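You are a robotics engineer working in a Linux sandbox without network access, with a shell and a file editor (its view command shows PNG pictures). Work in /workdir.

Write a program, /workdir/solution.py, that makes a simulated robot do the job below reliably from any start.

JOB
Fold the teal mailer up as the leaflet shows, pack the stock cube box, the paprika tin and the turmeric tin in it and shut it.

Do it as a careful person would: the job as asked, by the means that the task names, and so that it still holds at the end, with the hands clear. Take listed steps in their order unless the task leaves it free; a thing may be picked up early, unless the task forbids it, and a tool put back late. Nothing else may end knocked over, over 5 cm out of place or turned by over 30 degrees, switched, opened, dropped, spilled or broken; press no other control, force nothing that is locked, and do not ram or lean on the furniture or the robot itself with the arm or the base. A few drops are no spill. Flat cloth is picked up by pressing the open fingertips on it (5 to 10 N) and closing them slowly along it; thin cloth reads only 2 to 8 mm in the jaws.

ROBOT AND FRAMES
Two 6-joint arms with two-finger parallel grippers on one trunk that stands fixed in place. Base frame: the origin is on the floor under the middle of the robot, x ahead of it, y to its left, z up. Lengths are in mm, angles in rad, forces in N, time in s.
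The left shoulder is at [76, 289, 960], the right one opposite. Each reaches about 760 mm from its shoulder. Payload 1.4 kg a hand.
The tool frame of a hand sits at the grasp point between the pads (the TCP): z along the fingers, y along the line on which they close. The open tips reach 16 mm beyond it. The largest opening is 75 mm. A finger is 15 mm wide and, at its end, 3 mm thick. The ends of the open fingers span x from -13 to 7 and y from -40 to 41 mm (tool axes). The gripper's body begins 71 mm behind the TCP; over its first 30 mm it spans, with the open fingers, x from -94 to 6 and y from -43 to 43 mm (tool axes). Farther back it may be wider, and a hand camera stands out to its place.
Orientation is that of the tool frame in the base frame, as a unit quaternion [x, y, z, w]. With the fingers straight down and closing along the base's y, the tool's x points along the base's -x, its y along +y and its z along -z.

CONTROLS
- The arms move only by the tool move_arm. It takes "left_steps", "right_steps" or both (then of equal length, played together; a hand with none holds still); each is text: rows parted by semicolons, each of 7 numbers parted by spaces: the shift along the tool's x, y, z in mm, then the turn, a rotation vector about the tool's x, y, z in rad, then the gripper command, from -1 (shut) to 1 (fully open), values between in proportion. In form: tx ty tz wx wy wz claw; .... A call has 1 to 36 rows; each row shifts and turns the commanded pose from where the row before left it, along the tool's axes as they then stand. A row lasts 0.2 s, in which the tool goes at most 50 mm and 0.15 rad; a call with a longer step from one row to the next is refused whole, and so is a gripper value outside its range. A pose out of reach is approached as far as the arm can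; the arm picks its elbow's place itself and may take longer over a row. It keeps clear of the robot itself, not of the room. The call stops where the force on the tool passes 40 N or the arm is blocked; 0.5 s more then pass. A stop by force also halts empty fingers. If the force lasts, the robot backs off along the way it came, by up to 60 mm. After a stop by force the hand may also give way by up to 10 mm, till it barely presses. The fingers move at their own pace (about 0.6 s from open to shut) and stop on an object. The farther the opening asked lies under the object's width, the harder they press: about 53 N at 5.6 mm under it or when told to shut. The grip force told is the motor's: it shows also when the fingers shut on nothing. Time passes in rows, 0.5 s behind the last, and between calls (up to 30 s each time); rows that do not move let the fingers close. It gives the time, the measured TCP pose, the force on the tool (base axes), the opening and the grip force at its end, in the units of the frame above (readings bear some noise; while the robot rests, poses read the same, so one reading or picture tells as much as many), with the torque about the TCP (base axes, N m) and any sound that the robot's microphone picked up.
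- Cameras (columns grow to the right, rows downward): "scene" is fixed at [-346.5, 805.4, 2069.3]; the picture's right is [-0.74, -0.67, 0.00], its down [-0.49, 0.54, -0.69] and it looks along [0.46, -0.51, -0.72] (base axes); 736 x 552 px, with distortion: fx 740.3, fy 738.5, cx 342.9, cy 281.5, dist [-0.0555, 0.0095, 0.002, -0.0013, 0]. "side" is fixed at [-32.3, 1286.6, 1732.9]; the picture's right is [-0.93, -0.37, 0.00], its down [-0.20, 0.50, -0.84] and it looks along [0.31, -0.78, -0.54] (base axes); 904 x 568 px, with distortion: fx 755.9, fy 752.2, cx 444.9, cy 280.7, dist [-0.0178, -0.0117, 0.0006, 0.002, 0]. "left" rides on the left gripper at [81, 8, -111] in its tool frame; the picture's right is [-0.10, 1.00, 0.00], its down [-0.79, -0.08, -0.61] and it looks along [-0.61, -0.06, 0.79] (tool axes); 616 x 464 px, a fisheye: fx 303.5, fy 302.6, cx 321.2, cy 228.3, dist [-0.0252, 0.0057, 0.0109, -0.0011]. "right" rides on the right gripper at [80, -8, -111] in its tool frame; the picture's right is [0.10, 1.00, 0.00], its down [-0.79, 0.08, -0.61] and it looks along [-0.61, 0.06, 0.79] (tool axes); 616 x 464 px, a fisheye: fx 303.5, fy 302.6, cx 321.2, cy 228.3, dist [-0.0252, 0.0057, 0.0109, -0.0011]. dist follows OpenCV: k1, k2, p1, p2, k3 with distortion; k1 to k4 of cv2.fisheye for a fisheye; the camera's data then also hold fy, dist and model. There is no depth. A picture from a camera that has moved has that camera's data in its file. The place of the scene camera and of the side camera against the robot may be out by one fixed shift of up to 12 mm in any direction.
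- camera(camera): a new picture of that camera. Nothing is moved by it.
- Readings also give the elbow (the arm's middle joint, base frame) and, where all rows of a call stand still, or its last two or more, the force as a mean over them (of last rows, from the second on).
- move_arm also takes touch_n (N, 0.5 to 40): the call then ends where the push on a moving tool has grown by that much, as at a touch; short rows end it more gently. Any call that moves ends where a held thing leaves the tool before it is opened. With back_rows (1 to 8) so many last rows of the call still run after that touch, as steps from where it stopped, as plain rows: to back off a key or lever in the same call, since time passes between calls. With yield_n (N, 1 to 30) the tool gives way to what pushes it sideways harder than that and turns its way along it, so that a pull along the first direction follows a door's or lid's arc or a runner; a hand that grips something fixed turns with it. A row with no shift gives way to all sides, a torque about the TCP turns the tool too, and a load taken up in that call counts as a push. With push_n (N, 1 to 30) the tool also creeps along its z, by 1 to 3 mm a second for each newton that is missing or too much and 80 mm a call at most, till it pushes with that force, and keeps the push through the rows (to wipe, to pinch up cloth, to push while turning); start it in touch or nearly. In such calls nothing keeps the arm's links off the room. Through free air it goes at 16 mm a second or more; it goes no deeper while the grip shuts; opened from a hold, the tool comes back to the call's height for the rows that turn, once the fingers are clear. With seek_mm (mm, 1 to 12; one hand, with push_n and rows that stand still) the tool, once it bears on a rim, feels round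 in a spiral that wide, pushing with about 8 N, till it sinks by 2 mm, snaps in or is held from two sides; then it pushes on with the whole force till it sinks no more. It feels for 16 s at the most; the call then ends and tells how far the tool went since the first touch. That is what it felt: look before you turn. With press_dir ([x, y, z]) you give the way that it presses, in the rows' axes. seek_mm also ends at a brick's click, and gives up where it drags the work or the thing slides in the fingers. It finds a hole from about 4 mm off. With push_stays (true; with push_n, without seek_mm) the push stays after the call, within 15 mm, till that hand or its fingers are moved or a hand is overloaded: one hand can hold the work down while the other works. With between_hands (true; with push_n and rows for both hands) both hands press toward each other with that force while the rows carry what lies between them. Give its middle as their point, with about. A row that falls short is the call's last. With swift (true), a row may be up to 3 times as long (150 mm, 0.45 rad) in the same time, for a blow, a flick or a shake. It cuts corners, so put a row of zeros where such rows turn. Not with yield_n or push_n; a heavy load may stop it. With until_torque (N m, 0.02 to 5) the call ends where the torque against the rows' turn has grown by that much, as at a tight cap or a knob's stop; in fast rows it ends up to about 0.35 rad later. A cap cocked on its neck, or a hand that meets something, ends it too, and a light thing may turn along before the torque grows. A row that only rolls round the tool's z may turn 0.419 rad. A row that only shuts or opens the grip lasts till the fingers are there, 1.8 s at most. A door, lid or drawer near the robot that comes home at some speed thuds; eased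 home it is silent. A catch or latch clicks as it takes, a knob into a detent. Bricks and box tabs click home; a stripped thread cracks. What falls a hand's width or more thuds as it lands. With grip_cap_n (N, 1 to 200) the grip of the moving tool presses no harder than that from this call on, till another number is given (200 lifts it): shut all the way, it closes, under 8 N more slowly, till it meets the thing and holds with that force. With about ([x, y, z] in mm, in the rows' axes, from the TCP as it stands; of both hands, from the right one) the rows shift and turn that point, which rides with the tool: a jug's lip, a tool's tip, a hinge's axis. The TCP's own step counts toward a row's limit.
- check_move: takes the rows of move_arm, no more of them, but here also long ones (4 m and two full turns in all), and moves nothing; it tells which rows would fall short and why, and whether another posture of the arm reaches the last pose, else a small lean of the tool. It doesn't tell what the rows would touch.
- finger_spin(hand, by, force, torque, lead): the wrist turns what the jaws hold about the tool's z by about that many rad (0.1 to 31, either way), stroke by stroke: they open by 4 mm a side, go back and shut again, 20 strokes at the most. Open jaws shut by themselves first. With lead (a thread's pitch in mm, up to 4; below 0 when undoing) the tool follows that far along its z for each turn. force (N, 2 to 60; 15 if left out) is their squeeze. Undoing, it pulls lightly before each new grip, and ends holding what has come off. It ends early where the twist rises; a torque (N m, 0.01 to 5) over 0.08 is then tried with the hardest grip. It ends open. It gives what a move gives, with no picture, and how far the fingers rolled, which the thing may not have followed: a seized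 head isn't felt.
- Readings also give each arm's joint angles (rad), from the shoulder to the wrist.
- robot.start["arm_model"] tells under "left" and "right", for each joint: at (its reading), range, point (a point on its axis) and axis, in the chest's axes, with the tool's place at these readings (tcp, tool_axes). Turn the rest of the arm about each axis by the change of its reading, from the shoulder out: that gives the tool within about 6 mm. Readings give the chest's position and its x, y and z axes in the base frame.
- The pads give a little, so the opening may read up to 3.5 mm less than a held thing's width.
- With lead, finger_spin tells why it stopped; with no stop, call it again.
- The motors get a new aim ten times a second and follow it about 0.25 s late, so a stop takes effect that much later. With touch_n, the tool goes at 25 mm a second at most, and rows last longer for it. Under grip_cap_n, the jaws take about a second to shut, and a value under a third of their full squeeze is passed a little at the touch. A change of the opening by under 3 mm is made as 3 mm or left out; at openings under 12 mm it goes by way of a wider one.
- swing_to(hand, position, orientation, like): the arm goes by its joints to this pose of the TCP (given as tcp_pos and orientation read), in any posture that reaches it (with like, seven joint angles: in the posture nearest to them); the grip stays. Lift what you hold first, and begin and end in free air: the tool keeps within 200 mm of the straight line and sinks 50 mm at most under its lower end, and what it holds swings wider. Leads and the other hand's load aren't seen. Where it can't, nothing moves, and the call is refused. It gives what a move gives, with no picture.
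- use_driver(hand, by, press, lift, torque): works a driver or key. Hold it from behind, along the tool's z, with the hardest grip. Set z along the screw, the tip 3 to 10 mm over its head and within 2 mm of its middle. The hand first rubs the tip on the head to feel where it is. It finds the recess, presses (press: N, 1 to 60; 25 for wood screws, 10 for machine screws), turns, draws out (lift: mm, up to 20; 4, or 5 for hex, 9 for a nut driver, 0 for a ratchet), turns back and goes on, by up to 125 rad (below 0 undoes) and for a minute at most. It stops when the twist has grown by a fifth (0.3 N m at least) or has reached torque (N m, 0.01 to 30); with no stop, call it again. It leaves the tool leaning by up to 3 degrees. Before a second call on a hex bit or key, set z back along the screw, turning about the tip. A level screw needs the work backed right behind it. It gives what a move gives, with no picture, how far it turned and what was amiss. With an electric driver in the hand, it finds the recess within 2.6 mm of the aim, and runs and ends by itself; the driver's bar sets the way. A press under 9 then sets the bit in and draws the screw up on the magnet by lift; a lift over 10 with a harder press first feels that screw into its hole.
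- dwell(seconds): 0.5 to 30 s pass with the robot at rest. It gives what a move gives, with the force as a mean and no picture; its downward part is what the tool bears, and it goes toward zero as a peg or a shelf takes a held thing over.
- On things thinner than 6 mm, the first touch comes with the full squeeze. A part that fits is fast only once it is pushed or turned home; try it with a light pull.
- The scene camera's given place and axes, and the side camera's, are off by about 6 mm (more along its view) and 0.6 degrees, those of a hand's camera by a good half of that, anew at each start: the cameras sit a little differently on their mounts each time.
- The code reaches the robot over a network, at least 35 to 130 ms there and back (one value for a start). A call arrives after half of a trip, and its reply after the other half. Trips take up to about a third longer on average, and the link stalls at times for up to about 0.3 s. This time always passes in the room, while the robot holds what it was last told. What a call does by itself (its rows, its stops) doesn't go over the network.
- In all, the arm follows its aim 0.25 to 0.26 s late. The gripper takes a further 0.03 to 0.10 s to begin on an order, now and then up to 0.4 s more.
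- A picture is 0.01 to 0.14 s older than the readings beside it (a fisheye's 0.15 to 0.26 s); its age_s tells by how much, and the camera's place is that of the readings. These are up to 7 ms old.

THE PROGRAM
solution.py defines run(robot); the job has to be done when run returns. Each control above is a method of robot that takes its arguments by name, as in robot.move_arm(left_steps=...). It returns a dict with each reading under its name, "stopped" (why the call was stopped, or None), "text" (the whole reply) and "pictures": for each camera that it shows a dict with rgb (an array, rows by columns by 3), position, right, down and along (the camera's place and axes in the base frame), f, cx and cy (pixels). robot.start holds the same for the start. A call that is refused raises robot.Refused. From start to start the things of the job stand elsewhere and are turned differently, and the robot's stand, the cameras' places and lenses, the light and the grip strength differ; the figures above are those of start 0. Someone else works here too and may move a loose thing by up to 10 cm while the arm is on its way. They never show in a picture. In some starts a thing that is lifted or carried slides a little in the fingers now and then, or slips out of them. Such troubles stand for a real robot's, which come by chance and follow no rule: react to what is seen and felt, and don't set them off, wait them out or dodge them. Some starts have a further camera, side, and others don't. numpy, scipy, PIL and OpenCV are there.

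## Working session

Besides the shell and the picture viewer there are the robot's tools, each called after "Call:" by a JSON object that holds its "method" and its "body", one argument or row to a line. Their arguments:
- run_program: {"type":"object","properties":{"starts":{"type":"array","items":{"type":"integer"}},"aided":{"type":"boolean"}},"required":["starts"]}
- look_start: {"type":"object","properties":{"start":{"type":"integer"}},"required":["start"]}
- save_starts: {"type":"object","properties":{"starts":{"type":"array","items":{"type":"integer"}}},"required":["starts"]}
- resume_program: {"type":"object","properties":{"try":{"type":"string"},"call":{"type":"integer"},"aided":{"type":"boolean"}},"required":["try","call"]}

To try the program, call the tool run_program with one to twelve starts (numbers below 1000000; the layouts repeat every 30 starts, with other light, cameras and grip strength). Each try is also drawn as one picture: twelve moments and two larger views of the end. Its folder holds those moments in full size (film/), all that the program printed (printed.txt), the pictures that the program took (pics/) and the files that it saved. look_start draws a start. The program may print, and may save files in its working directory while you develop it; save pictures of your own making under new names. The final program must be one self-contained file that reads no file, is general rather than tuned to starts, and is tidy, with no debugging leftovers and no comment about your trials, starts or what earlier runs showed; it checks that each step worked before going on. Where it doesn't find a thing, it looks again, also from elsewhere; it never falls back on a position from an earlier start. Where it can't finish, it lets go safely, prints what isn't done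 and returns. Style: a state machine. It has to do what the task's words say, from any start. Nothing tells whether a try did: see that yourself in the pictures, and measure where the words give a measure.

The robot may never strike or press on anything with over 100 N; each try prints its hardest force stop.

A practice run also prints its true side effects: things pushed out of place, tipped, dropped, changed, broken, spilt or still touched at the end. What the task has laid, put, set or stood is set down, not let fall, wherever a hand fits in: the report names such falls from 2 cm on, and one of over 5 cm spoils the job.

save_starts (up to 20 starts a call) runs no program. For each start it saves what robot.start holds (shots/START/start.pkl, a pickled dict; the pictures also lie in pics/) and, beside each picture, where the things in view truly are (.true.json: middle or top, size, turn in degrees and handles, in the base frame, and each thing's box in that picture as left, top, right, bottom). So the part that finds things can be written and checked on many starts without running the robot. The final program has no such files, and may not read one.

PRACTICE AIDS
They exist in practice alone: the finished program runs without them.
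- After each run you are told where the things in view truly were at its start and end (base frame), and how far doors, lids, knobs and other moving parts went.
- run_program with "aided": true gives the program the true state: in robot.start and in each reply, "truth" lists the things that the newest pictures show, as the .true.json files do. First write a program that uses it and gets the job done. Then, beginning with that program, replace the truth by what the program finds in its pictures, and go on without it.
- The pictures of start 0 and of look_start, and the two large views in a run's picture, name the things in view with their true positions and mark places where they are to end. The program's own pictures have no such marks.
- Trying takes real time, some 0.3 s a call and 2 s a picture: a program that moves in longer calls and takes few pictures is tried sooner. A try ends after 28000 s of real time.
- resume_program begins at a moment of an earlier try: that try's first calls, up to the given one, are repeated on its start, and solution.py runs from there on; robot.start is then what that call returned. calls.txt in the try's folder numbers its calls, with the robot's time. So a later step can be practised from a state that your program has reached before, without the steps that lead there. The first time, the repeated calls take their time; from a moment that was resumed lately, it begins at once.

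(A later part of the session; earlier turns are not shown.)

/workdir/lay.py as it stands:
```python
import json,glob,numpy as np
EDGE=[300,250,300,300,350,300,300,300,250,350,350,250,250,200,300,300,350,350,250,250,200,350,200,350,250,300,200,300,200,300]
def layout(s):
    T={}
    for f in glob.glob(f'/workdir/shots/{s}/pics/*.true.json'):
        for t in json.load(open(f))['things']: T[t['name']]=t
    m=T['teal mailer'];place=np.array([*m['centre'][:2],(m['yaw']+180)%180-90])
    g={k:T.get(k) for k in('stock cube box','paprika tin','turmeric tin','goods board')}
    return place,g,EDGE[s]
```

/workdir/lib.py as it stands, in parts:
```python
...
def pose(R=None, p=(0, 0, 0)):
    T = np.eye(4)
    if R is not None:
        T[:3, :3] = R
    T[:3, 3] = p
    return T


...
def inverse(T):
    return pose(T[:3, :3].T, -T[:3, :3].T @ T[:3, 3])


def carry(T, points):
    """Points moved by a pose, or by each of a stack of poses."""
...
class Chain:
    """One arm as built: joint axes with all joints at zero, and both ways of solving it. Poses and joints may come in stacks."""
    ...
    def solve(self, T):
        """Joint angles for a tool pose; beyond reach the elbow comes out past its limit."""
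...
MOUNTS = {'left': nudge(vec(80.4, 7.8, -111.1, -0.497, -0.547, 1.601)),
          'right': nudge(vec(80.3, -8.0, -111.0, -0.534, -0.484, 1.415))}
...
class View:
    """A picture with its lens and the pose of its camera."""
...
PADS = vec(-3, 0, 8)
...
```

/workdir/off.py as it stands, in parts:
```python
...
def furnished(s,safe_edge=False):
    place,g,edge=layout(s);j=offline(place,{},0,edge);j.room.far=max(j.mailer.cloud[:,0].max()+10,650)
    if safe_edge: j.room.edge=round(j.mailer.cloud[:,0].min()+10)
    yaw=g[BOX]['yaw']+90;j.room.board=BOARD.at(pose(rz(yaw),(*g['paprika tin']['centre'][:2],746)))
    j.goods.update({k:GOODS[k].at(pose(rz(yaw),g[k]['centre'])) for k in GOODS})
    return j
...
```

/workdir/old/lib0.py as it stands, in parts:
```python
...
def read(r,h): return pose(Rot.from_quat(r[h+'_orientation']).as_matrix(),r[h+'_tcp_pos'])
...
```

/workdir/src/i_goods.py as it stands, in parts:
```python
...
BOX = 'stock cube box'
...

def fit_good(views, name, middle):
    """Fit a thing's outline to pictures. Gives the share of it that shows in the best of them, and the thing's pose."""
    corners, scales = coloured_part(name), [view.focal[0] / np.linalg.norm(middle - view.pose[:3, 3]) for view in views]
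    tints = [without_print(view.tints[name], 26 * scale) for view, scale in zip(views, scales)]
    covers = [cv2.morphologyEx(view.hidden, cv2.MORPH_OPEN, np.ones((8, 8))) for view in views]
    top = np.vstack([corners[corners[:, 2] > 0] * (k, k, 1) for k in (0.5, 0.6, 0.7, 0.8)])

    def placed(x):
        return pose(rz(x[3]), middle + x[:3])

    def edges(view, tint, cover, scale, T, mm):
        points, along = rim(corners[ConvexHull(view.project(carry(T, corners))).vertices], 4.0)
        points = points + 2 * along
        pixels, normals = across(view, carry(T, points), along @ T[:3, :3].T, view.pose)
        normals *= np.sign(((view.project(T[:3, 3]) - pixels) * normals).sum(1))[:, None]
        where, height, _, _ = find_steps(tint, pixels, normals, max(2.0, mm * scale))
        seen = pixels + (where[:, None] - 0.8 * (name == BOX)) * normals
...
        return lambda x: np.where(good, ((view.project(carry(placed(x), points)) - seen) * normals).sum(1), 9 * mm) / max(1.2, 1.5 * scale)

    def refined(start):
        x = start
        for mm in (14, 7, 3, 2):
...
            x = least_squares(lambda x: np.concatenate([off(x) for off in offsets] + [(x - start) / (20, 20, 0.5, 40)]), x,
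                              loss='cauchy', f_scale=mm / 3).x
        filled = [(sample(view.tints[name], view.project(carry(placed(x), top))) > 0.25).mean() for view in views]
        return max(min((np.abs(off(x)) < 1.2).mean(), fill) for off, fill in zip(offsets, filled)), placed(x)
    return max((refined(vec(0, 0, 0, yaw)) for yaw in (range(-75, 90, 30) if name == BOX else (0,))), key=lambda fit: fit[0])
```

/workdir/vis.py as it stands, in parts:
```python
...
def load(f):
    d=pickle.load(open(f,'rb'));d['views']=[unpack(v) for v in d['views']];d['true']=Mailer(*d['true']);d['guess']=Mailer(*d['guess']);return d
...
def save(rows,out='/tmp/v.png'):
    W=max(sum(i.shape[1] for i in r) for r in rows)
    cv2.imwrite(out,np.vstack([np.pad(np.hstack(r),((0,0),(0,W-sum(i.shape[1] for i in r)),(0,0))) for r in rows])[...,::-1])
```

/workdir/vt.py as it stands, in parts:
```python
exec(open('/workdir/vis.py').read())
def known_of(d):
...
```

View /tmp/v.png

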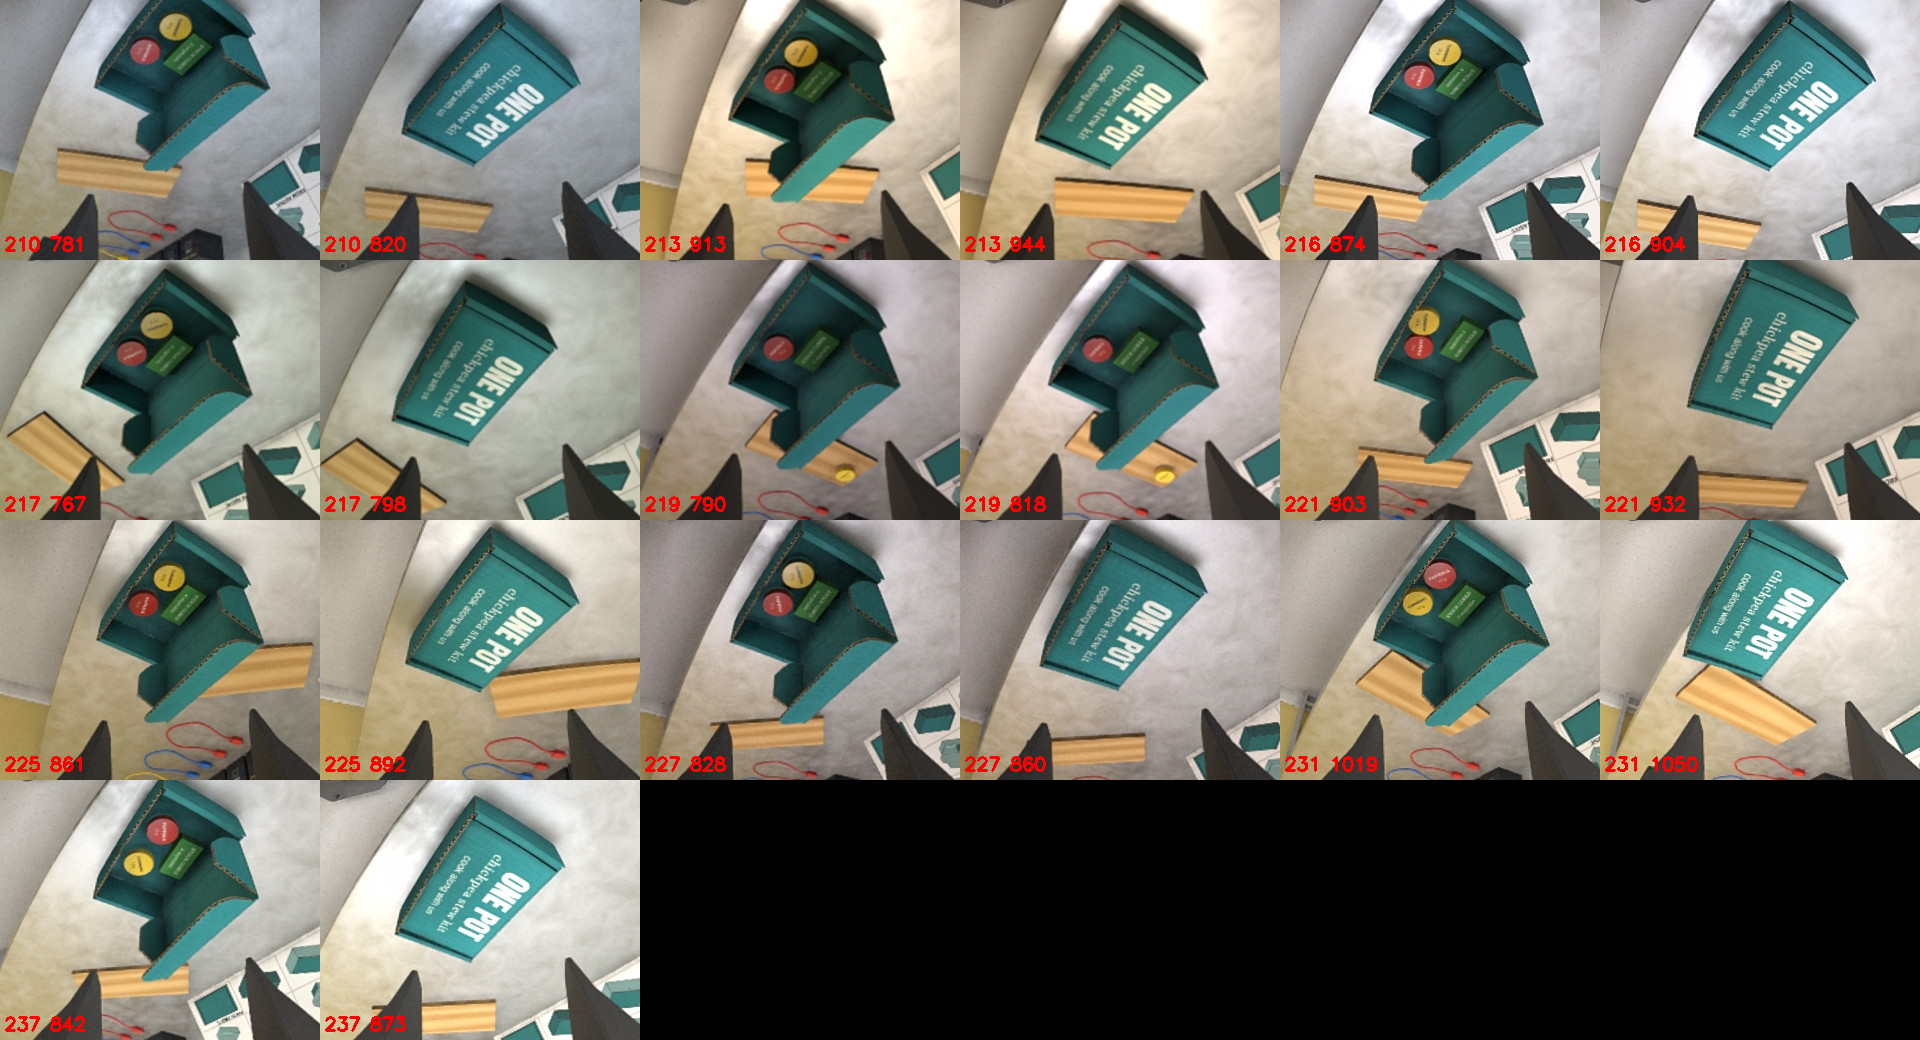

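```bash
cd /workdir; cat > /tmp/g6.py <<'EOF'
exec(open('/workdir/vis.py').read());exec(open('/workdir/off.py').read())
import json,os
rows=[]
for run in sys.argv[1:]:
    P=sorted(glob.glob(f'runs/{run}/pics/*.png'));num=lambda f:int(os.path.basename(f).split('_')[0])
    cams=[int(l.split()[0]) for l in open(f'runs/{run}/calls.txt') if 'camera' in l]
    pics=[f for f in sorted(P,key=num) if num(f)>0];ims=[]
    for c,f in zip(cams[::-1],pics[::-1]):
        if c<500: break
        if 'right' not in f or c-1 in cams or c+1 in cams: continue
        im=cv2.resize(cv2.imread(f)[40:340,140:500,::-1],(192,160),interpolation=cv2.INTER_AREA).copy();cv2.putText(im,f'{run[-3:]} {c} {num(f)}',(4,152),0,0.5,(255,0,0),1);ims.append(im)
    ims=ims[::-1];rows+=[ims[i:i+10] for i in range(0,len(ims),10)]
save(rows)
EOF
python3 /tmp/g6.py 103_start219 103_start216 103_start227 103_start237 103_start213
```

```text
(no output)
```

View /tmp/v.png

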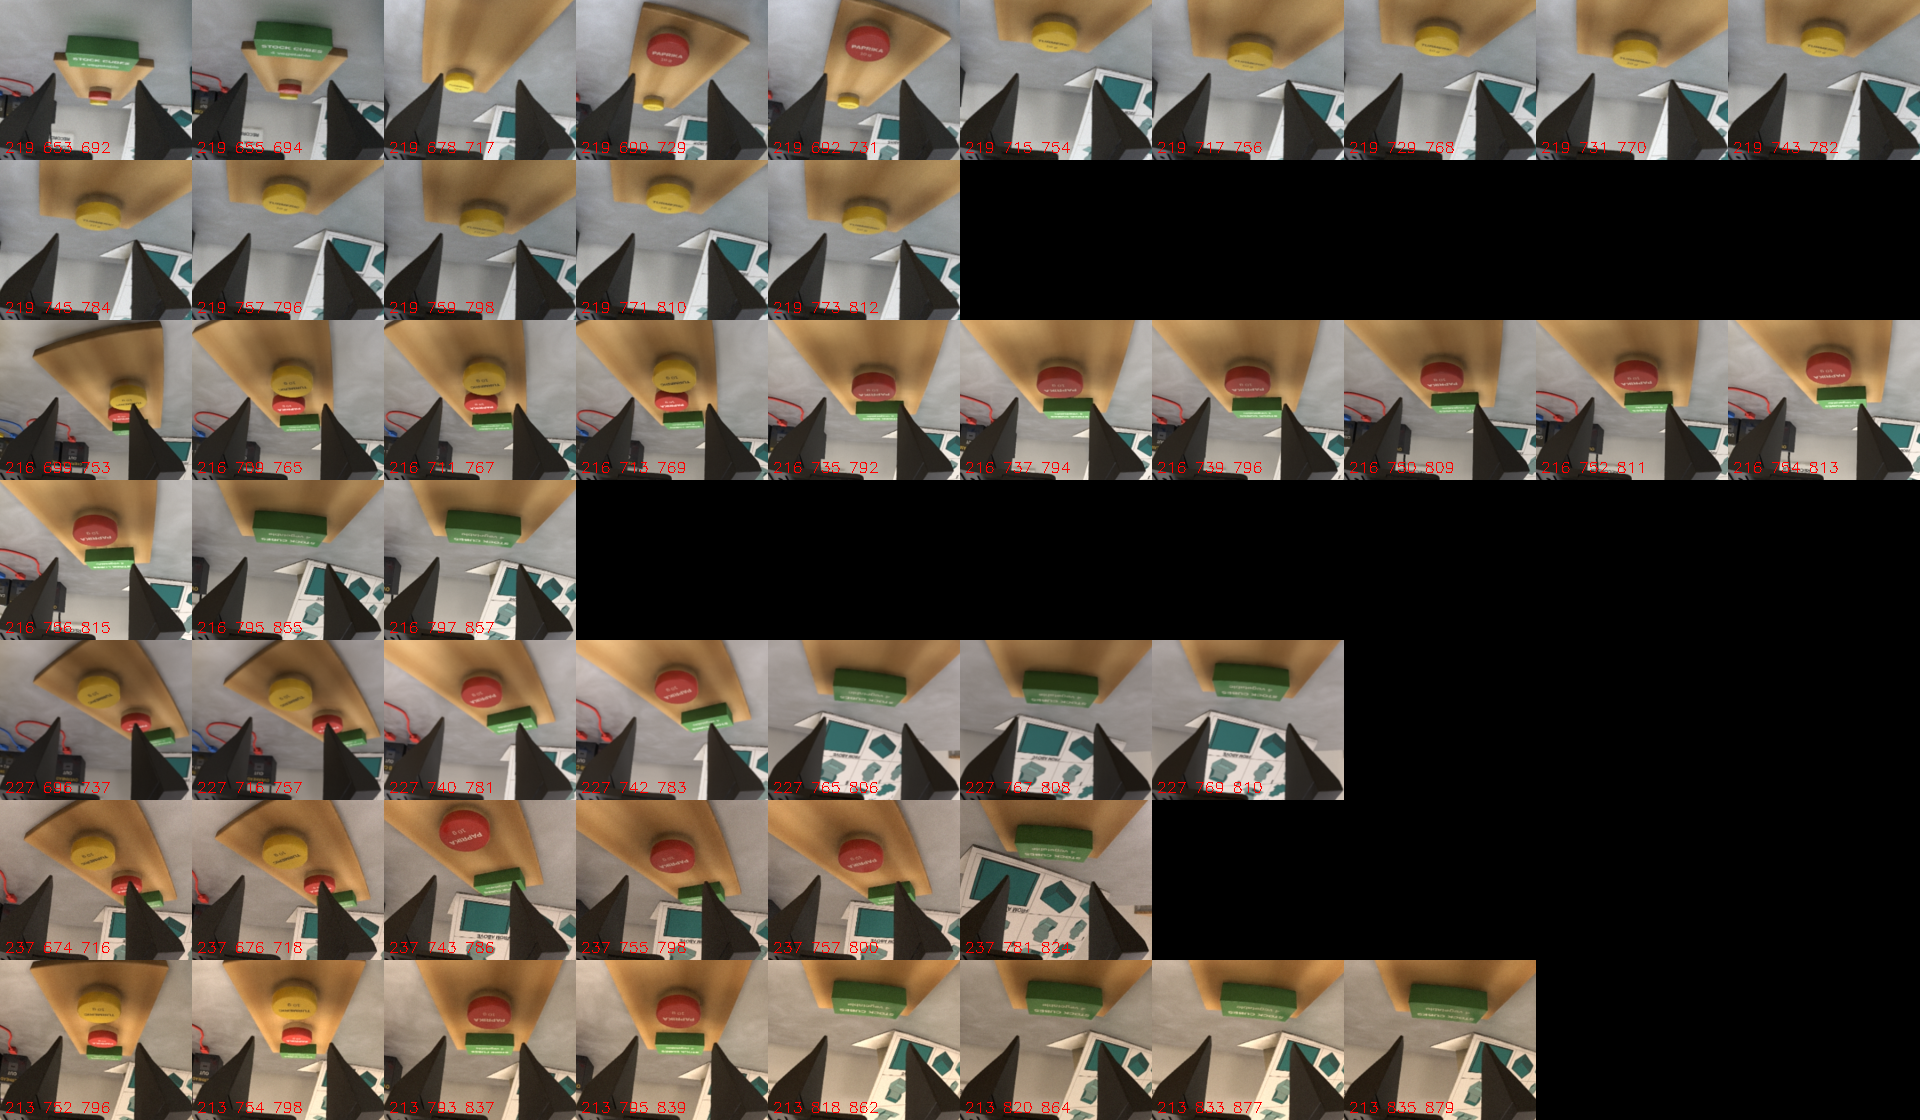

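```bash
cd /workdir; cat > /tmp/g7.py <<'EOF'
exec(open('/workdir/vis.py').read());exec(open('/workdir/off.py').read())
import json,os
src=open('/workdir/src/i_goods.py').read()
exec(src[src.index('def fit_good'):].replace('def fit_good','def fit_free').replace('(20, 20, 0.5, 40)','(20, 20, 20, 40)'))
ch=Chain(-1)
for run,name,ns in (('219','turmeric tin',(754,756,768,770,782,784)),('219','paprika tin',(729,731)),('216','turmeric tin',(765,767,769)),('216','paprika tin',(792,794,796,809,811,813,815)),('227','turmeric tin',(737,757)),('227','paprika tin',(781,783)),('213',BOX,(862,864,877,879)),('216',BOX,(855,857))):
    for n in ns:
        f=f'runs/103_start{run}/pics/{n}_right.png';J=json.load(open(f[:-3]+'json'));v=View({**J,'rgb':cv2.imread(f)[...,::-1]})
        T=v.pose@inverse(MOUNTS['right']);q=ch.solve(T);g=carry(T,PADS)-(0,0,40)
        s,G=max((fit_free([v],name,g+d) for d in((0,0,0),(12,0,0),(12,0,10))),key=lambda t:t[0]);s,G=fit_free([v],name,G[:3,3])
        print(run,n,name[:4],'tcp',T[:3,3],'lean',round(np.degrees(np.arccos(-T[2,2])),1),'q',np.round(q,2).tolist(),f'{s:.2f} tin',G[:3,3],'rel',G[:3,3]-g)
EOF
python3 /tmp/g7.py; awk '$1>=696 && $1<=718' runs/103_start227/calls.txt | tr '\n' ';'; echo; awk '$1>=735 && $1<=760' runs/103_start216/calls.txt | tr '\n' ';'
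```

```text
219 754 turm tcp [ 712.5 -127.2  838.6] lean 51.7 q [0.26, 1.18, 0.78, 0.28, 1.57, -0.02] 0.82 tin [ 716.1 -134.4  781.9] rel [ -4.2  -9.3 -14.1]
219 756 turm tcp [ 718.8 -131.   831. ] lean 50.8 q [0.25, 1.25, 0.66, 0.34, 1.56, -0.03] 0.47 tin [ 720.1 -133.7  793.2] rel [-6.5 -4.9  4.9]
219 768 turm tcp [ 709.2 -127.5  836.1] lean 50.6 q [0.26, 1.18, 0.78, 0.3, 1.55, -0.05] 0.98 tin [ 720.2 -133.3  780.6] rel [  3.2  -8.2 -12.7]
219 770 turm tcp [ 722.9 -131.   837.5] lean 51.2 q [0.25, 1.28, 0.59, 0.38, 1.54, -0.06] 0.45 tin [ 723.6 -132.8  797.7] rel [-7.1 -4.2  2.8]
219 782 turm tcp [ 710.1 -129.5  834.5] lean 50.9 q [0.25, 1.18, 0.79, 0.28, 1.54, -0.06] 0.86 tin [ 719.1 -133.3  780.4] rel [  1.3  -6.3 -11.4]
219 784 turm tcp [ 721.5 -131.5  834. ] lean 51.0 q [0.24, 1.27, 0.62, 0.37, 1.52, -0.07] 0.45 tin [ 721.  -134.9  796.5] rel [-8.1 -6.   5.2]
219 729 papr tcp [ 525.  -155.6  828.4] lean 37.6 q [0.3, 0.57, 1.81, 0.1, 1.57, -0.03] 0.96 tin [ 535.2 -160.8  775.5] rel [ 3.4 -7.4 -8.4]
219 731 papr tcp [ 537.2 -162.6  829.4] lean 37.9 q [0.28, 0.6, 1.76, 0.12, 1.56, -0.05] 0.93 tin [ 541.5 -162.4  770.9] rel [ -2.7  -2.  -14.1]
216 765 turm tcp [ 426.  -330.4  807. ] lean 31.4 q [-0.07, 0.31, 2.28, 0.01, 1.61, 0.03] 0.83 tin [ 444.8 -331.2  755.9] rel [12.2  0.1 -5.9]
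216 767 turm tcp [ 430.7 -330.6  807.6] lean 31.4 q [-0.07, 0.32, 2.26, 0.02, 1.61, 0.03] 0.83 tin [ 444.  -330.7  757. ] rel [ 6.6  0.8 -5.4]
216 769 turm tcp [ 433.  -326.7  809.8] lean 31.5 q [-0.06, 0.32, 2.25, 0.02, 1.61, 0.04] 0.88 tin [ 444.3 -328.8  757.3] rel [ 4.6 -1.3 -7.3]
216 792 papr tcp [ 480.4 -340.1  796.7] lean 36.8 q [-0.11, 0.46, 2.15, -0.11, 1.52, -0.06] 0.90 tin [ 499.5 -332.   756. ] rel [12.   8.3  4. ]
216 794 papr tcp [ 488.5 -331.3  797.1] lean 37.1 q [-0.08, 0.48, 2.12, -0.1, 1.54, -0.05] 0.90 tin [ 499.  -330.1  756.4] rel [3.3 1.3 3.9]
216 796 papr tcp [ 487.2 -327.2  798.8] lean 37.1 q [-0.07, 0.47, 2.13, -0.1, 1.54, -0.04] 0.92 tin [ 499.2 -330.4  757. ] rel [ 4.8 -3.   2.7]
216 809 papr tcp [ 480.9 -331.3  807.3] lean 38.1 q [-0.06, 0.42, 2.16, -0.11, 1.61, 0.04] 0.93 tin [ 499.5 -334.3  756.5] rel [11.3 -2.1 -6.3]
216 811 papr tcp [ 484.9 -332.5  807. ] lean 38.3 q [-0.06, 0.44, 2.15, -0.11, 1.61, 0.03] 0.94 tin [ 499.5 -333.3  756.7] rel [ 7.4  0.2 -5.8]
216 813 papr tcp [ 491.6 -331.4  811.2] lean 38.7 q [-0.06, 0.44, 2.12, -0.1, 1.61, 0.04] 0.93 tin [ 499.4 -331.5  756.6] rel [  0.5   0.8 -10.2]
216 815 papr tcp [ 488.8 -325.8  810.8] lean 38.7 q [-0.05, 0.43, 2.14, -0.1, 1.62, 0.05] 0.93 tin [ 499.5 -331.4  757.4] rel [ 3.4 -4.7 -9.1]
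227 737 turm tcp [ 514.1 -367.3  813.4] lean 31.8 q [-0.15, 0.57, 1.85, 0.18, 1.55, -0.05] 0.94 tin [ 527.4 -369.2  753.9] rel [  6.6  -1.2 -14.2]
227 757 turm tcp [ 514.2 -366.9  808.9] lean 32.2 q [-0.15, 0.57, 1.86, 0.15, 1.54, -0.06] 0.97 tin [ 527.5 -368.5  753.4] rel [  6.5  -0.9 -10.3]
227 781 papr tcp [ 579.1 -319.   816. ] lean 32.0 q [-0.04, 0.76, 1.5, 0.33, 1.55, -0.06] 0.94 tin [ 597.9 -320.   752.6] rel [ 12.1  -1.  -18.2]
227 783 papr tcp [ 588.4 -321.   816. ] lean 32.1 q [-0.04, 0.79, 1.44, 0.35, 1.55, -0.06] 0.95 tin [ 597.1 -320.2  753.2] rel [  2.    0.8 -17.5]
213 862 stoc tcp [ 626.9 -160.7  818.6] lean 46.2 q [0.2, 0.86, 1.43, 0.06, 1.42, -0.06] 0.62 tin [ 636.8 -153.2  760.5] rel [  2.6   4.6 -14.7]
213 864 stoc tcp [ 630.5 -161.5  816.8] lean 46.1 q [0.2, 0.87, 1.41, 0.07, 1.43, -0.04] 0.62 tin [ 636.7 -152.6  760.6] rel [ -1.1   6.2 -12.8]
213 877 stoc tcp [ 630.6 -164.3  814.7] lean 46.5 q [0.19, 0.87, 1.42, 0.05, 1.42, -0.06] 0.62 tin [ 636.5 -153.6  760.8] rel [ -1.4   7.9 -10.5]
213 879 stoc tcp [ 631.8 -157.9  811.6] lean 46.3 q [0.21, 0.89, 1.41, 0.05, 1.43, -0.04] 0.53 tin [ 632.7 -152.7  761.9] rel [-6.4  2.4 -6.3]
216 855 stoc tcp [ 564.  -310.4  808.8] lean 44.4 q [-0.07, 0.64, 1.86, -0.11, 1.36, -0.22] 0.94 tin [ 579.9 -309.   758.4] rel [ 8.4 -0.4 -6.8]
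216 857 stoc tcp [ 567.1 -310.4  807.4] lean 44.4 q [-0.07, 0.65, 1.85, -0.1, 1.36, -0.22] 0.88 tin [ 579.9 -308.5  758.3] rel [ 5.3  0.  -5.5]
696 1351.1 s camera;697 1353.2 s move_arm;698 1356.4 s move_arm;699 1359.5 s move_arm;700 1360.3 s move_arm;701 1361.3 s move_arm;702 1364.6 s move_arm;703 1369.2 s move_arm;704 1370.0 s swing_to;705 1370.8 s swing_to;706 1370.9 s camera;707 1371.0 s camera;708 1371.1 s camera;709 1371.2 s camera;710 1378.5 s move_arm;711 1378.6 s camera;712 1378.7 s camera;713 1378.8 s camera;714 1384.0 s move_arm;715 1387.0 s move_arm;716 1387.0 s camera;717 1389.1 s move_arm;718 1392.4 s move_arm;
735 1445.7 s camera;736 1447.0 s move_arm;737 1447.0 s camera;738 1448.1 s move_arm;739 1448.1 s camera;740 1450.2 s move_arm;741 1451.2 s move_arm;742 1454.4 s move_arm;743 1459.8 s move_arm;744 1459.9 s camera;745 1460.0 s camera;746 1460.1 s camera;747 1460.2 s camera;748 1467.4 s move_arm;749 1471.6 s move_arm;750 1471.6 s camera;751 1472.7 s move_arm;752 1472.7 s camera;753 1473.8 s move_arm;754 1473.8 s camera;755 1474.8 s move_arm;756 1474.9 s camera;757 1477.0 s move_arm;758 1480.1 s move_arm;759 1481.5 s move_arm;760 1487.9 s move_arm;
```

```bash
cd /workdir; cat > /tmp/g8.py <<'EOF'
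exec(open('/workdir/vis.py').read())
import json
row=[];row2=[]
for run,name,n in (('219','turmeric tin',754),('219','turmeric tin',756),('219','turmeric tin',770),('213',BOX,862),('213',BOX,879),('227',BOX,808)):
    f=f'runs/103_start{run}/pics/{n}_right.png';J=json.load(open(f[:-3]+'json'));v=View({**J,'rgb':cv2.imread(f)[...,::-1]})
    c=lambda im:cv2.resize(im[50:210,230:430],(320,256))
    row.append(c(v.rgb));row2.append(c(np.uint8(255*np.dstack([v.tints[name],v.tints[name],v.hidden]))))
save([row,row2])
EOF
python3 /tmp/g8.py
```

```text
(no output)
```

View /tmp/v.png

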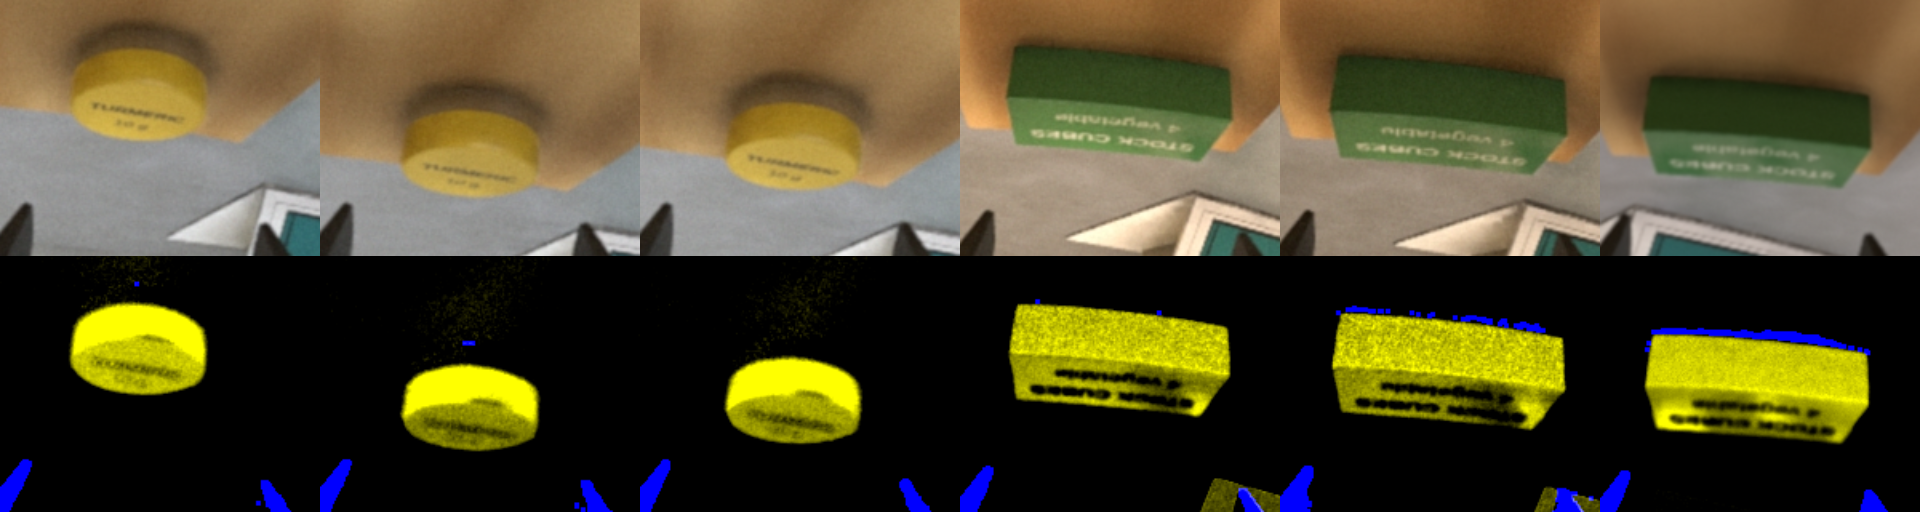

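```bash
cd /workdir; ls; wc -l src/*.py solution.py; cmp solution.py bak/solution_103.py && echo same
```

```text
bak
e.py
e2.py
final.py
g1.py
g2.py
g3.py
guard_data.pkl
guard_fit.pkl
lay.py
lg.sh
lib.py
mk.sh
mont.py
off.py
old
parts.py
pics
pr.sh
r1.py
r2.py
rect.py
runs
seg.sh
shots
solution.py
src
start0
sub.py
summ.py
top.py
vis.py
vt.py
x_cal.py
x_dev.py
x_f.py
x_pin2.py
x_pin3.py
x_pinch.py
x_util.py
   204 src/a_geom.py
   136 src/b_cam.py
   186 src/c_arm.py
    96 src/d_flat.py
   124 src/e_model.py
   266 src/f_room.py
   388 src/g_hands.py
   419 src/h_folds.py
    61 src/i_goods.py
   149 src/j_pack.py
   238 src/k_judge.py
   201 src/l_look.py
   119 src/m_job.py
     4 src/n_run.py
    56 src/z_dev.py
  2557 solution.py
  5204 total
same
```

```bash
cd /workdir; cat src/i_goods.py
```

```text
# ---------------------------------------------------------------- seeing the goods

BOX = 'stock cube box'
GOODS = {BOX: Thing(pose(), (18, 34, 10)), 'turmeric tin': Thing(pose(), (0, 0, 10), 22), 'paprika tin': Thing(pose(), (0, 0, 10), 22)}
BOARD = Thing(pose(), (135, 60, 6))


def coloured_part(name):
    """Corners of what has a thing's own colour: the whole box, the lid of a tin."""
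    if name == BOX:
        return np.array(block((-18, 18), (-34, 34), (-10, 10)), float)
    return np.array([(22 * cosd(angle), 22 * sind(angle), z) for angle in range(0, 360, 12) for z in (-2, 10)])


def without_print(image, size):
    return cv2.morphologyEx(image, cv2.MORPH_CLOSE, cv2.getStructuringElement(cv2.MORPH_ELLIPSE, (int(size) | 1,) * 2))


def find_good(views, name, allowed, support):
    """The pose of a thing somewhere on the allowed part of the map, or None. support gives the height of what lies under a point."""
    tint = without_print(np.max([view.overhead(view.tints[name], TABLE + 26) for view in views], 0), 7)
    score, found = (cv2.blur(tint, (9, 9)) - 0.7 * cv2.blur(tint, (27, 27))) * allowed, [(0.0, None)]
    while score.max() > 0.15 and len(found) < 5 and found[-1][0] < 0.8:
        spot = MAP.reshape(-1, 2)[score.argmax()]
        found.append(fit_good(views, name, vec(*spot, support(spot) + 10)))
        score = score * (np.linalg.norm(MAP - spot, axis=2) > 40)
    share, T = max(found, key=lambda fit: fit[0])
    return T if share > 0.62 else None


def fit_good(views, name, middle):
    """Fit a thing's outline to pictures. Gives the share of it that shows in the best of them, and the thing's pose."""
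    corners, scales = coloured_part(name), [view.focal[0] / np.linalg.norm(middle - view.pose[:3, 3]) for view in views]
    tints = [without_print(view.tints[name], 26 * scale) for view, scale in zip(views, scales)]
    covers = [cv2.morphologyEx(view.hidden, cv2.MORPH_OPEN, np.ones((8, 8))) for view in views]
    top = np.vstack([corners[corners[:, 2] > 0] * (k, k, 1) for k in (0.5, 0.6, 0.7, 0.8)])

    def placed(x):
        return pose(rz(x[3]), middle + x[:3])

    def edges(view, tint, cover, scale, T, mm):
        points, along = rim(corners[ConvexHull(view.project(carry(T, corners))).vertices], 4.0)
        points = points + 2 * along
        pixels, normals = across(view, carry(T, points), along @ T[:3, :3].T, view.pose)
        normals *= np.sign(((view.project(T[:3, 3]) - pixels) * normals).sum(1))[:, None]
        where, height, _, _ = find_steps(tint, pixels, normals, max(2.0, mm * scale))
        seen = pixels + (where[:, None] - 0.8 * (name == BOX)) * normals
        good = (height > 0.25) & (sample(cover, seen - 3 * normals, 1.0) < 0.5)
        return lambda x: np.where(good, ((view.project(carry(placed(x), points)) - seen) * normals).sum(1), 9 * mm) / max(1.2, 1.5 * scale)

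    def refined(start):
        x = start
        for mm in (14, 7, 3, 2):
            offsets = [edges(*each, placed(x), mm) for each in zip(views, tints, covers, scales)]
            x = least_squares(lambda x: np.concatenate([off(x) for off in offsets] + [(x - start) / (20, 20, 0.5, 40)]), x,
                              loss='cauchy', f_scale=mm / 3).x
        filled = [(sample(view.tints[name], view.project(carry(placed(x), top))) > 0.25).mean() for view in views]
        return max(min((np.abs(off(x)) < 1.2).mean(), fill) for off, fill in zip(offsets, filled)), placed(x)
    return max((refined(vec(0, 0, 0, yaw)) for yaw in (range(-75, 90, 30) if name == BOX else (0,))), key=lambda fit: fit[0])
```

```bash
cd /workdir; cat src/j_pack.py
```

```text
# ---------------------------------------------------------------- packing

PADS = vec(-3, 0, 8)


def heading_of(v):
    return np.degrees(np.arctan2(v[1], v[0]))


def leaning(heading, lean):
    """A hand that closes level and points down and along a heading."""
    return rz(heading) @ ry(-lean) @ DOWN


class Packer(Folds):

    def __init__(self, body):
        super().__init__(body)
        self.goods, self.taken_at = self.room.goods, None

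    def packed(self, name):
        thing, frame = self.goods[name], inverse(self.mailer.frame)
        u, v, w = np.abs(carry(frame @ thing.T, coloured_part(name))).max(0)
        return u < 58 and v < 82 and w < 50

    def packing(self, name, slot, flip):
        """A thing is taken across its width and set down at a slot of the floor, leaning about as it did when it was taken."""
        thing, hand = self.goods[name], 'right'
        middle, width, length = thing.T[:3, 3], 2 * (thing.half[1] + thing.radius), thing.half[0] + thing.radius
        radial, wide = heading_of(middle - self.body[hand].chain.shoulder), min(75.0, width + 24)
        square = (heading_of(thing.T[:3, 0]) - radial + 90) % 180 - 90

        def build(m, p):
            heading = radial + (square - 180 * flip * np.sign(square) if name == BOX else p['heading'])
            pick = pose(leaning(heading, p['lean']), middle) @ pose(p=-PADS)
            pick = shifted(pick, max(0, middle[2] - 7 - lowest(pick, width)) * UP)
            held, lean, u, v = carry(inverse(pick), middle), p['lean'] + p['tip'], slot[0] + p['u'], slot[1] + p['v']

            def over(u, w, lean):
                return pose(leaning(m.place[2] + p['turn'], lean), m.spot('floor', u, v, w)) @ pose(p=-held)
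            put = over(u, 3 + 10 * cosd(p['tip']) + length * abs(sind(p['tip'])), lean)
            put = shifted(put, max(0, TABLE + 4 - lowest(put, width)) * UP)
            high, loose = max(lean, p['high lean']), min(75.0, width + 10)
            coming = [shifted(pick, rz(radial) @ by) for by in ((12, 0, 30), (0, 0, 40), (0, 0, 0))]
            carrying = [shifted(pick, 70 * UP), over(-65, 100, high), over(-18, 78, high), shifted(put, m.way(-4, 0, 24))]
            leaving = [put, shifted(drawn_back(put, 40), 6 * UP), over(-65, 100, high)]
            return [(m, {hand: Step(T, width=opening)}) for poses, opening in ((coming, wide), (carrying, width), (leaving, loose))
                    for T in poses]
        free = {'lean': (46 if name == BOX else 33, 10), 'tip': (0, 7), 'high lean': (46, 10), 'u': (0, 2), 'v': (0, 1),
                'turn': (0, 4 if name == BOX else 10)}
        return build, free if name == BOX else {**free, 'heading': (0, 25)}

    def neighbour(self, name, T):
        """The nearest other thing to one that would lie at a pose, and the gap between them."""
        corners = coloured_part(name)[:, :2]
        outline = carry(T, np.pad(rim(corners[ConvexHull(corners).vertices], 8)[0], ((0, 0), (0, 1))))
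        return min(((other, other.gap_in_plan(outline).min()) for key, other in self.goods.items() if key != name), key=itemgetter(1))

    def free_slots(self, name):
        """The usual places for a thing on the floor, each moved as far as it takes to clear the others; the best first."""
        usual, reach = ([(31, 0)], 36) if name == BOX else ([(-17, 30), (-17, -30)], 54)
        grid = np.array(list(product(range(-23, 35, 2), range(-reach, reach + 1, 3))), float)
        crowded = np.array([max(0, 7 - self.neighbour(name, self.mailer.frame @ pose(p=(*slot, 13)))[1]) for slot in grid])
        costs = sorted((np.linalg.norm(grid - slot, axis=1) + 6 * crowded for slot in usual), key=np.min)
        return [grid[cost.argmin()] for cost in costs if cost.min() < costs[0].min() + 15]

    def pack(self, name):
        hand, arm, thing = 'right', self.body['right'], self.goods[name]
        self.room.in_hand, self.room.far = name, max(self.room.far, thing.T[0, 3] + 70)
        slots = self.free_slots(name)
        ways = [self.packing(name, slots[0], flip) for flip in (0, 1)] if name == BOX else [self.packing(name, slot, 0) for slot in slots]
        _, hover, pick, _, *way_in, put, clear, away = steps = [steps[hand] for _, steps in self.plan(ways)]
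        self.room.in_hand = None
        self.make_room(hand, steps)
        self.arrive({hand: hover})
        self.grasp(name, hover, pick)
        self.go({hand: Step(shifted(arm.meant, 70 * UP))}, speed=90)
        self.still_holds(name)
        self.room.in_hand = name
        self.haul(way_in[0].T)
        self.still_holds(name)
        self.confirm()
        self.go({hand: [step.T for step in way_in[1:]]}, speed=70)
        held, aside = inverse(pick.T) @ thing.T, np.zeros(3)
        for tries_left in (2, 1, 0):
            if self.lower(shifted(put.T, aside)) or not tries_left:
                break
            aside += 7 * unit(((put.T @ held)[:3, 3] - self.neighbour(name, put.T @ held)[0].T[:3, 3]) * LEVEL)
            self.go({hand: shifted(put.T, aside + 26 * UP)}, speed=40)
        self.goods[name] = thing.at(pose((put.T @ held)[:3, :3], (arm.now @ held)[:3, 3]))
        self.let_go()
        self.go({hand: [clear.changed(aside), away]}, speed=70)

    def haul(self, goal):
        self.go({'right': self.room.route('right', goal, self.body['right'].width, self.mailer, 30.0)}, speed=150, spin=0.5, by_joints=True)

    def lower(self, T):
        """Set the thing in the fingers down. Tells whether it has got all the way."""
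        arm = self.body['right']
        self.go({'right': [Step(shifted(T, 3 * UP), speed=40), Step(T, -3 * UP, speed=15)]})
        self.note(f'put h{arm.now[2, 3] - T[2, 3]:.1f} w{arm.width:.1f}')
        return arm.now[2, 3] < T[2, 3] + 9

    def let_go(self):
        arm, self.taken_at = self.body['right'], None
        self.go({'right': [Step(arm.now, width=min(75.0, arm.width + more)) for more in (5, 5, 11, 11)]})

    def put_back(self):
        """Return a thing that is still in the fingers to where it was taken."""
        T, self.taken_at = self.taken_at, None
        if T is not None and self.body['right'].width > 15:
            self.haul(shifted(T, 70 * UP))
            self.lower(T)
            self.let_go()

    def grasp(self, name, hover, pick):
        """Look at the thing from just above, line the fingers up with it, come down and shut them."""
        hand, arm, planned, trim = 'right', self.body['right'], self.goods[name].T, np.zeros(3)
        for looks in range(6):
            seen = self.sight_good(name)
            twist = (heading_of(seen[:3, 0]) - heading_of(planned[:3, 0]) + 90) % 180 - 90 if name == BOX else 0.0
            shift = (seen[:3, 3] - planned[:3, 3]) * LEVEL
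            if np.linalg.norm(shift) > 18 or abs(twist) > 12:
                raise Moved(f'the {name} has moved')
            changes = [pose(p=shift) @ about(planned, UP, twist) @ about(planned, pick.T[:3, 1], -tilt) for tilt in range(4)]
            change = max(changes, key=lambda change: min(0.12, arm.joints_for(shifted(change @ pick.T, trim))[2] - LIMITS[2, 0]))
            off = carry(inverse(change @ hover.T), carry(arm.now, PADS)) - PADS
            self.note(f'aim {off}')
            if abs(off[1]) < (0.9 + 0.3 * looks if name == BOX else 3) and np.linalg.norm(off) < 5 + looks:
                break
            trim -= 0.5 * (looks > 0) * (change @ hover.T)[:3, :3] @ off
            self.go({hand: [shifted(change @ hover.T, trim)] * 2}, speed=30)
        else:
            raise Trouble(f'the fingers cannot be lined up with the {name}')
        T = change @ pick.T
        self.go({hand: [Step(shifted(T, trim + 22 * UP), speed=60), *[shifted(T, trim)] * 2]}, speed=30)
        self.note(f'down {carry(inverse(T), arm.now[:3, 3])}')
        if arm.now[2, 3] > T[2, 3] + 7:
            raise Trouble(f'a finger has landed on the {name}')
        self.go({hand: [Step(shifted(T, trim), width=0.0)] * 6}, grip_cap_n=GRIP)
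        self.taken_at = T
        self.note(f'shut w{arm.width:.1f}')
        self.still_holds(name)

    def still_holds(self, name):
        if self.body['right'].width < 15:
            raise Trouble(f'the {name} is not in the fingers')
```

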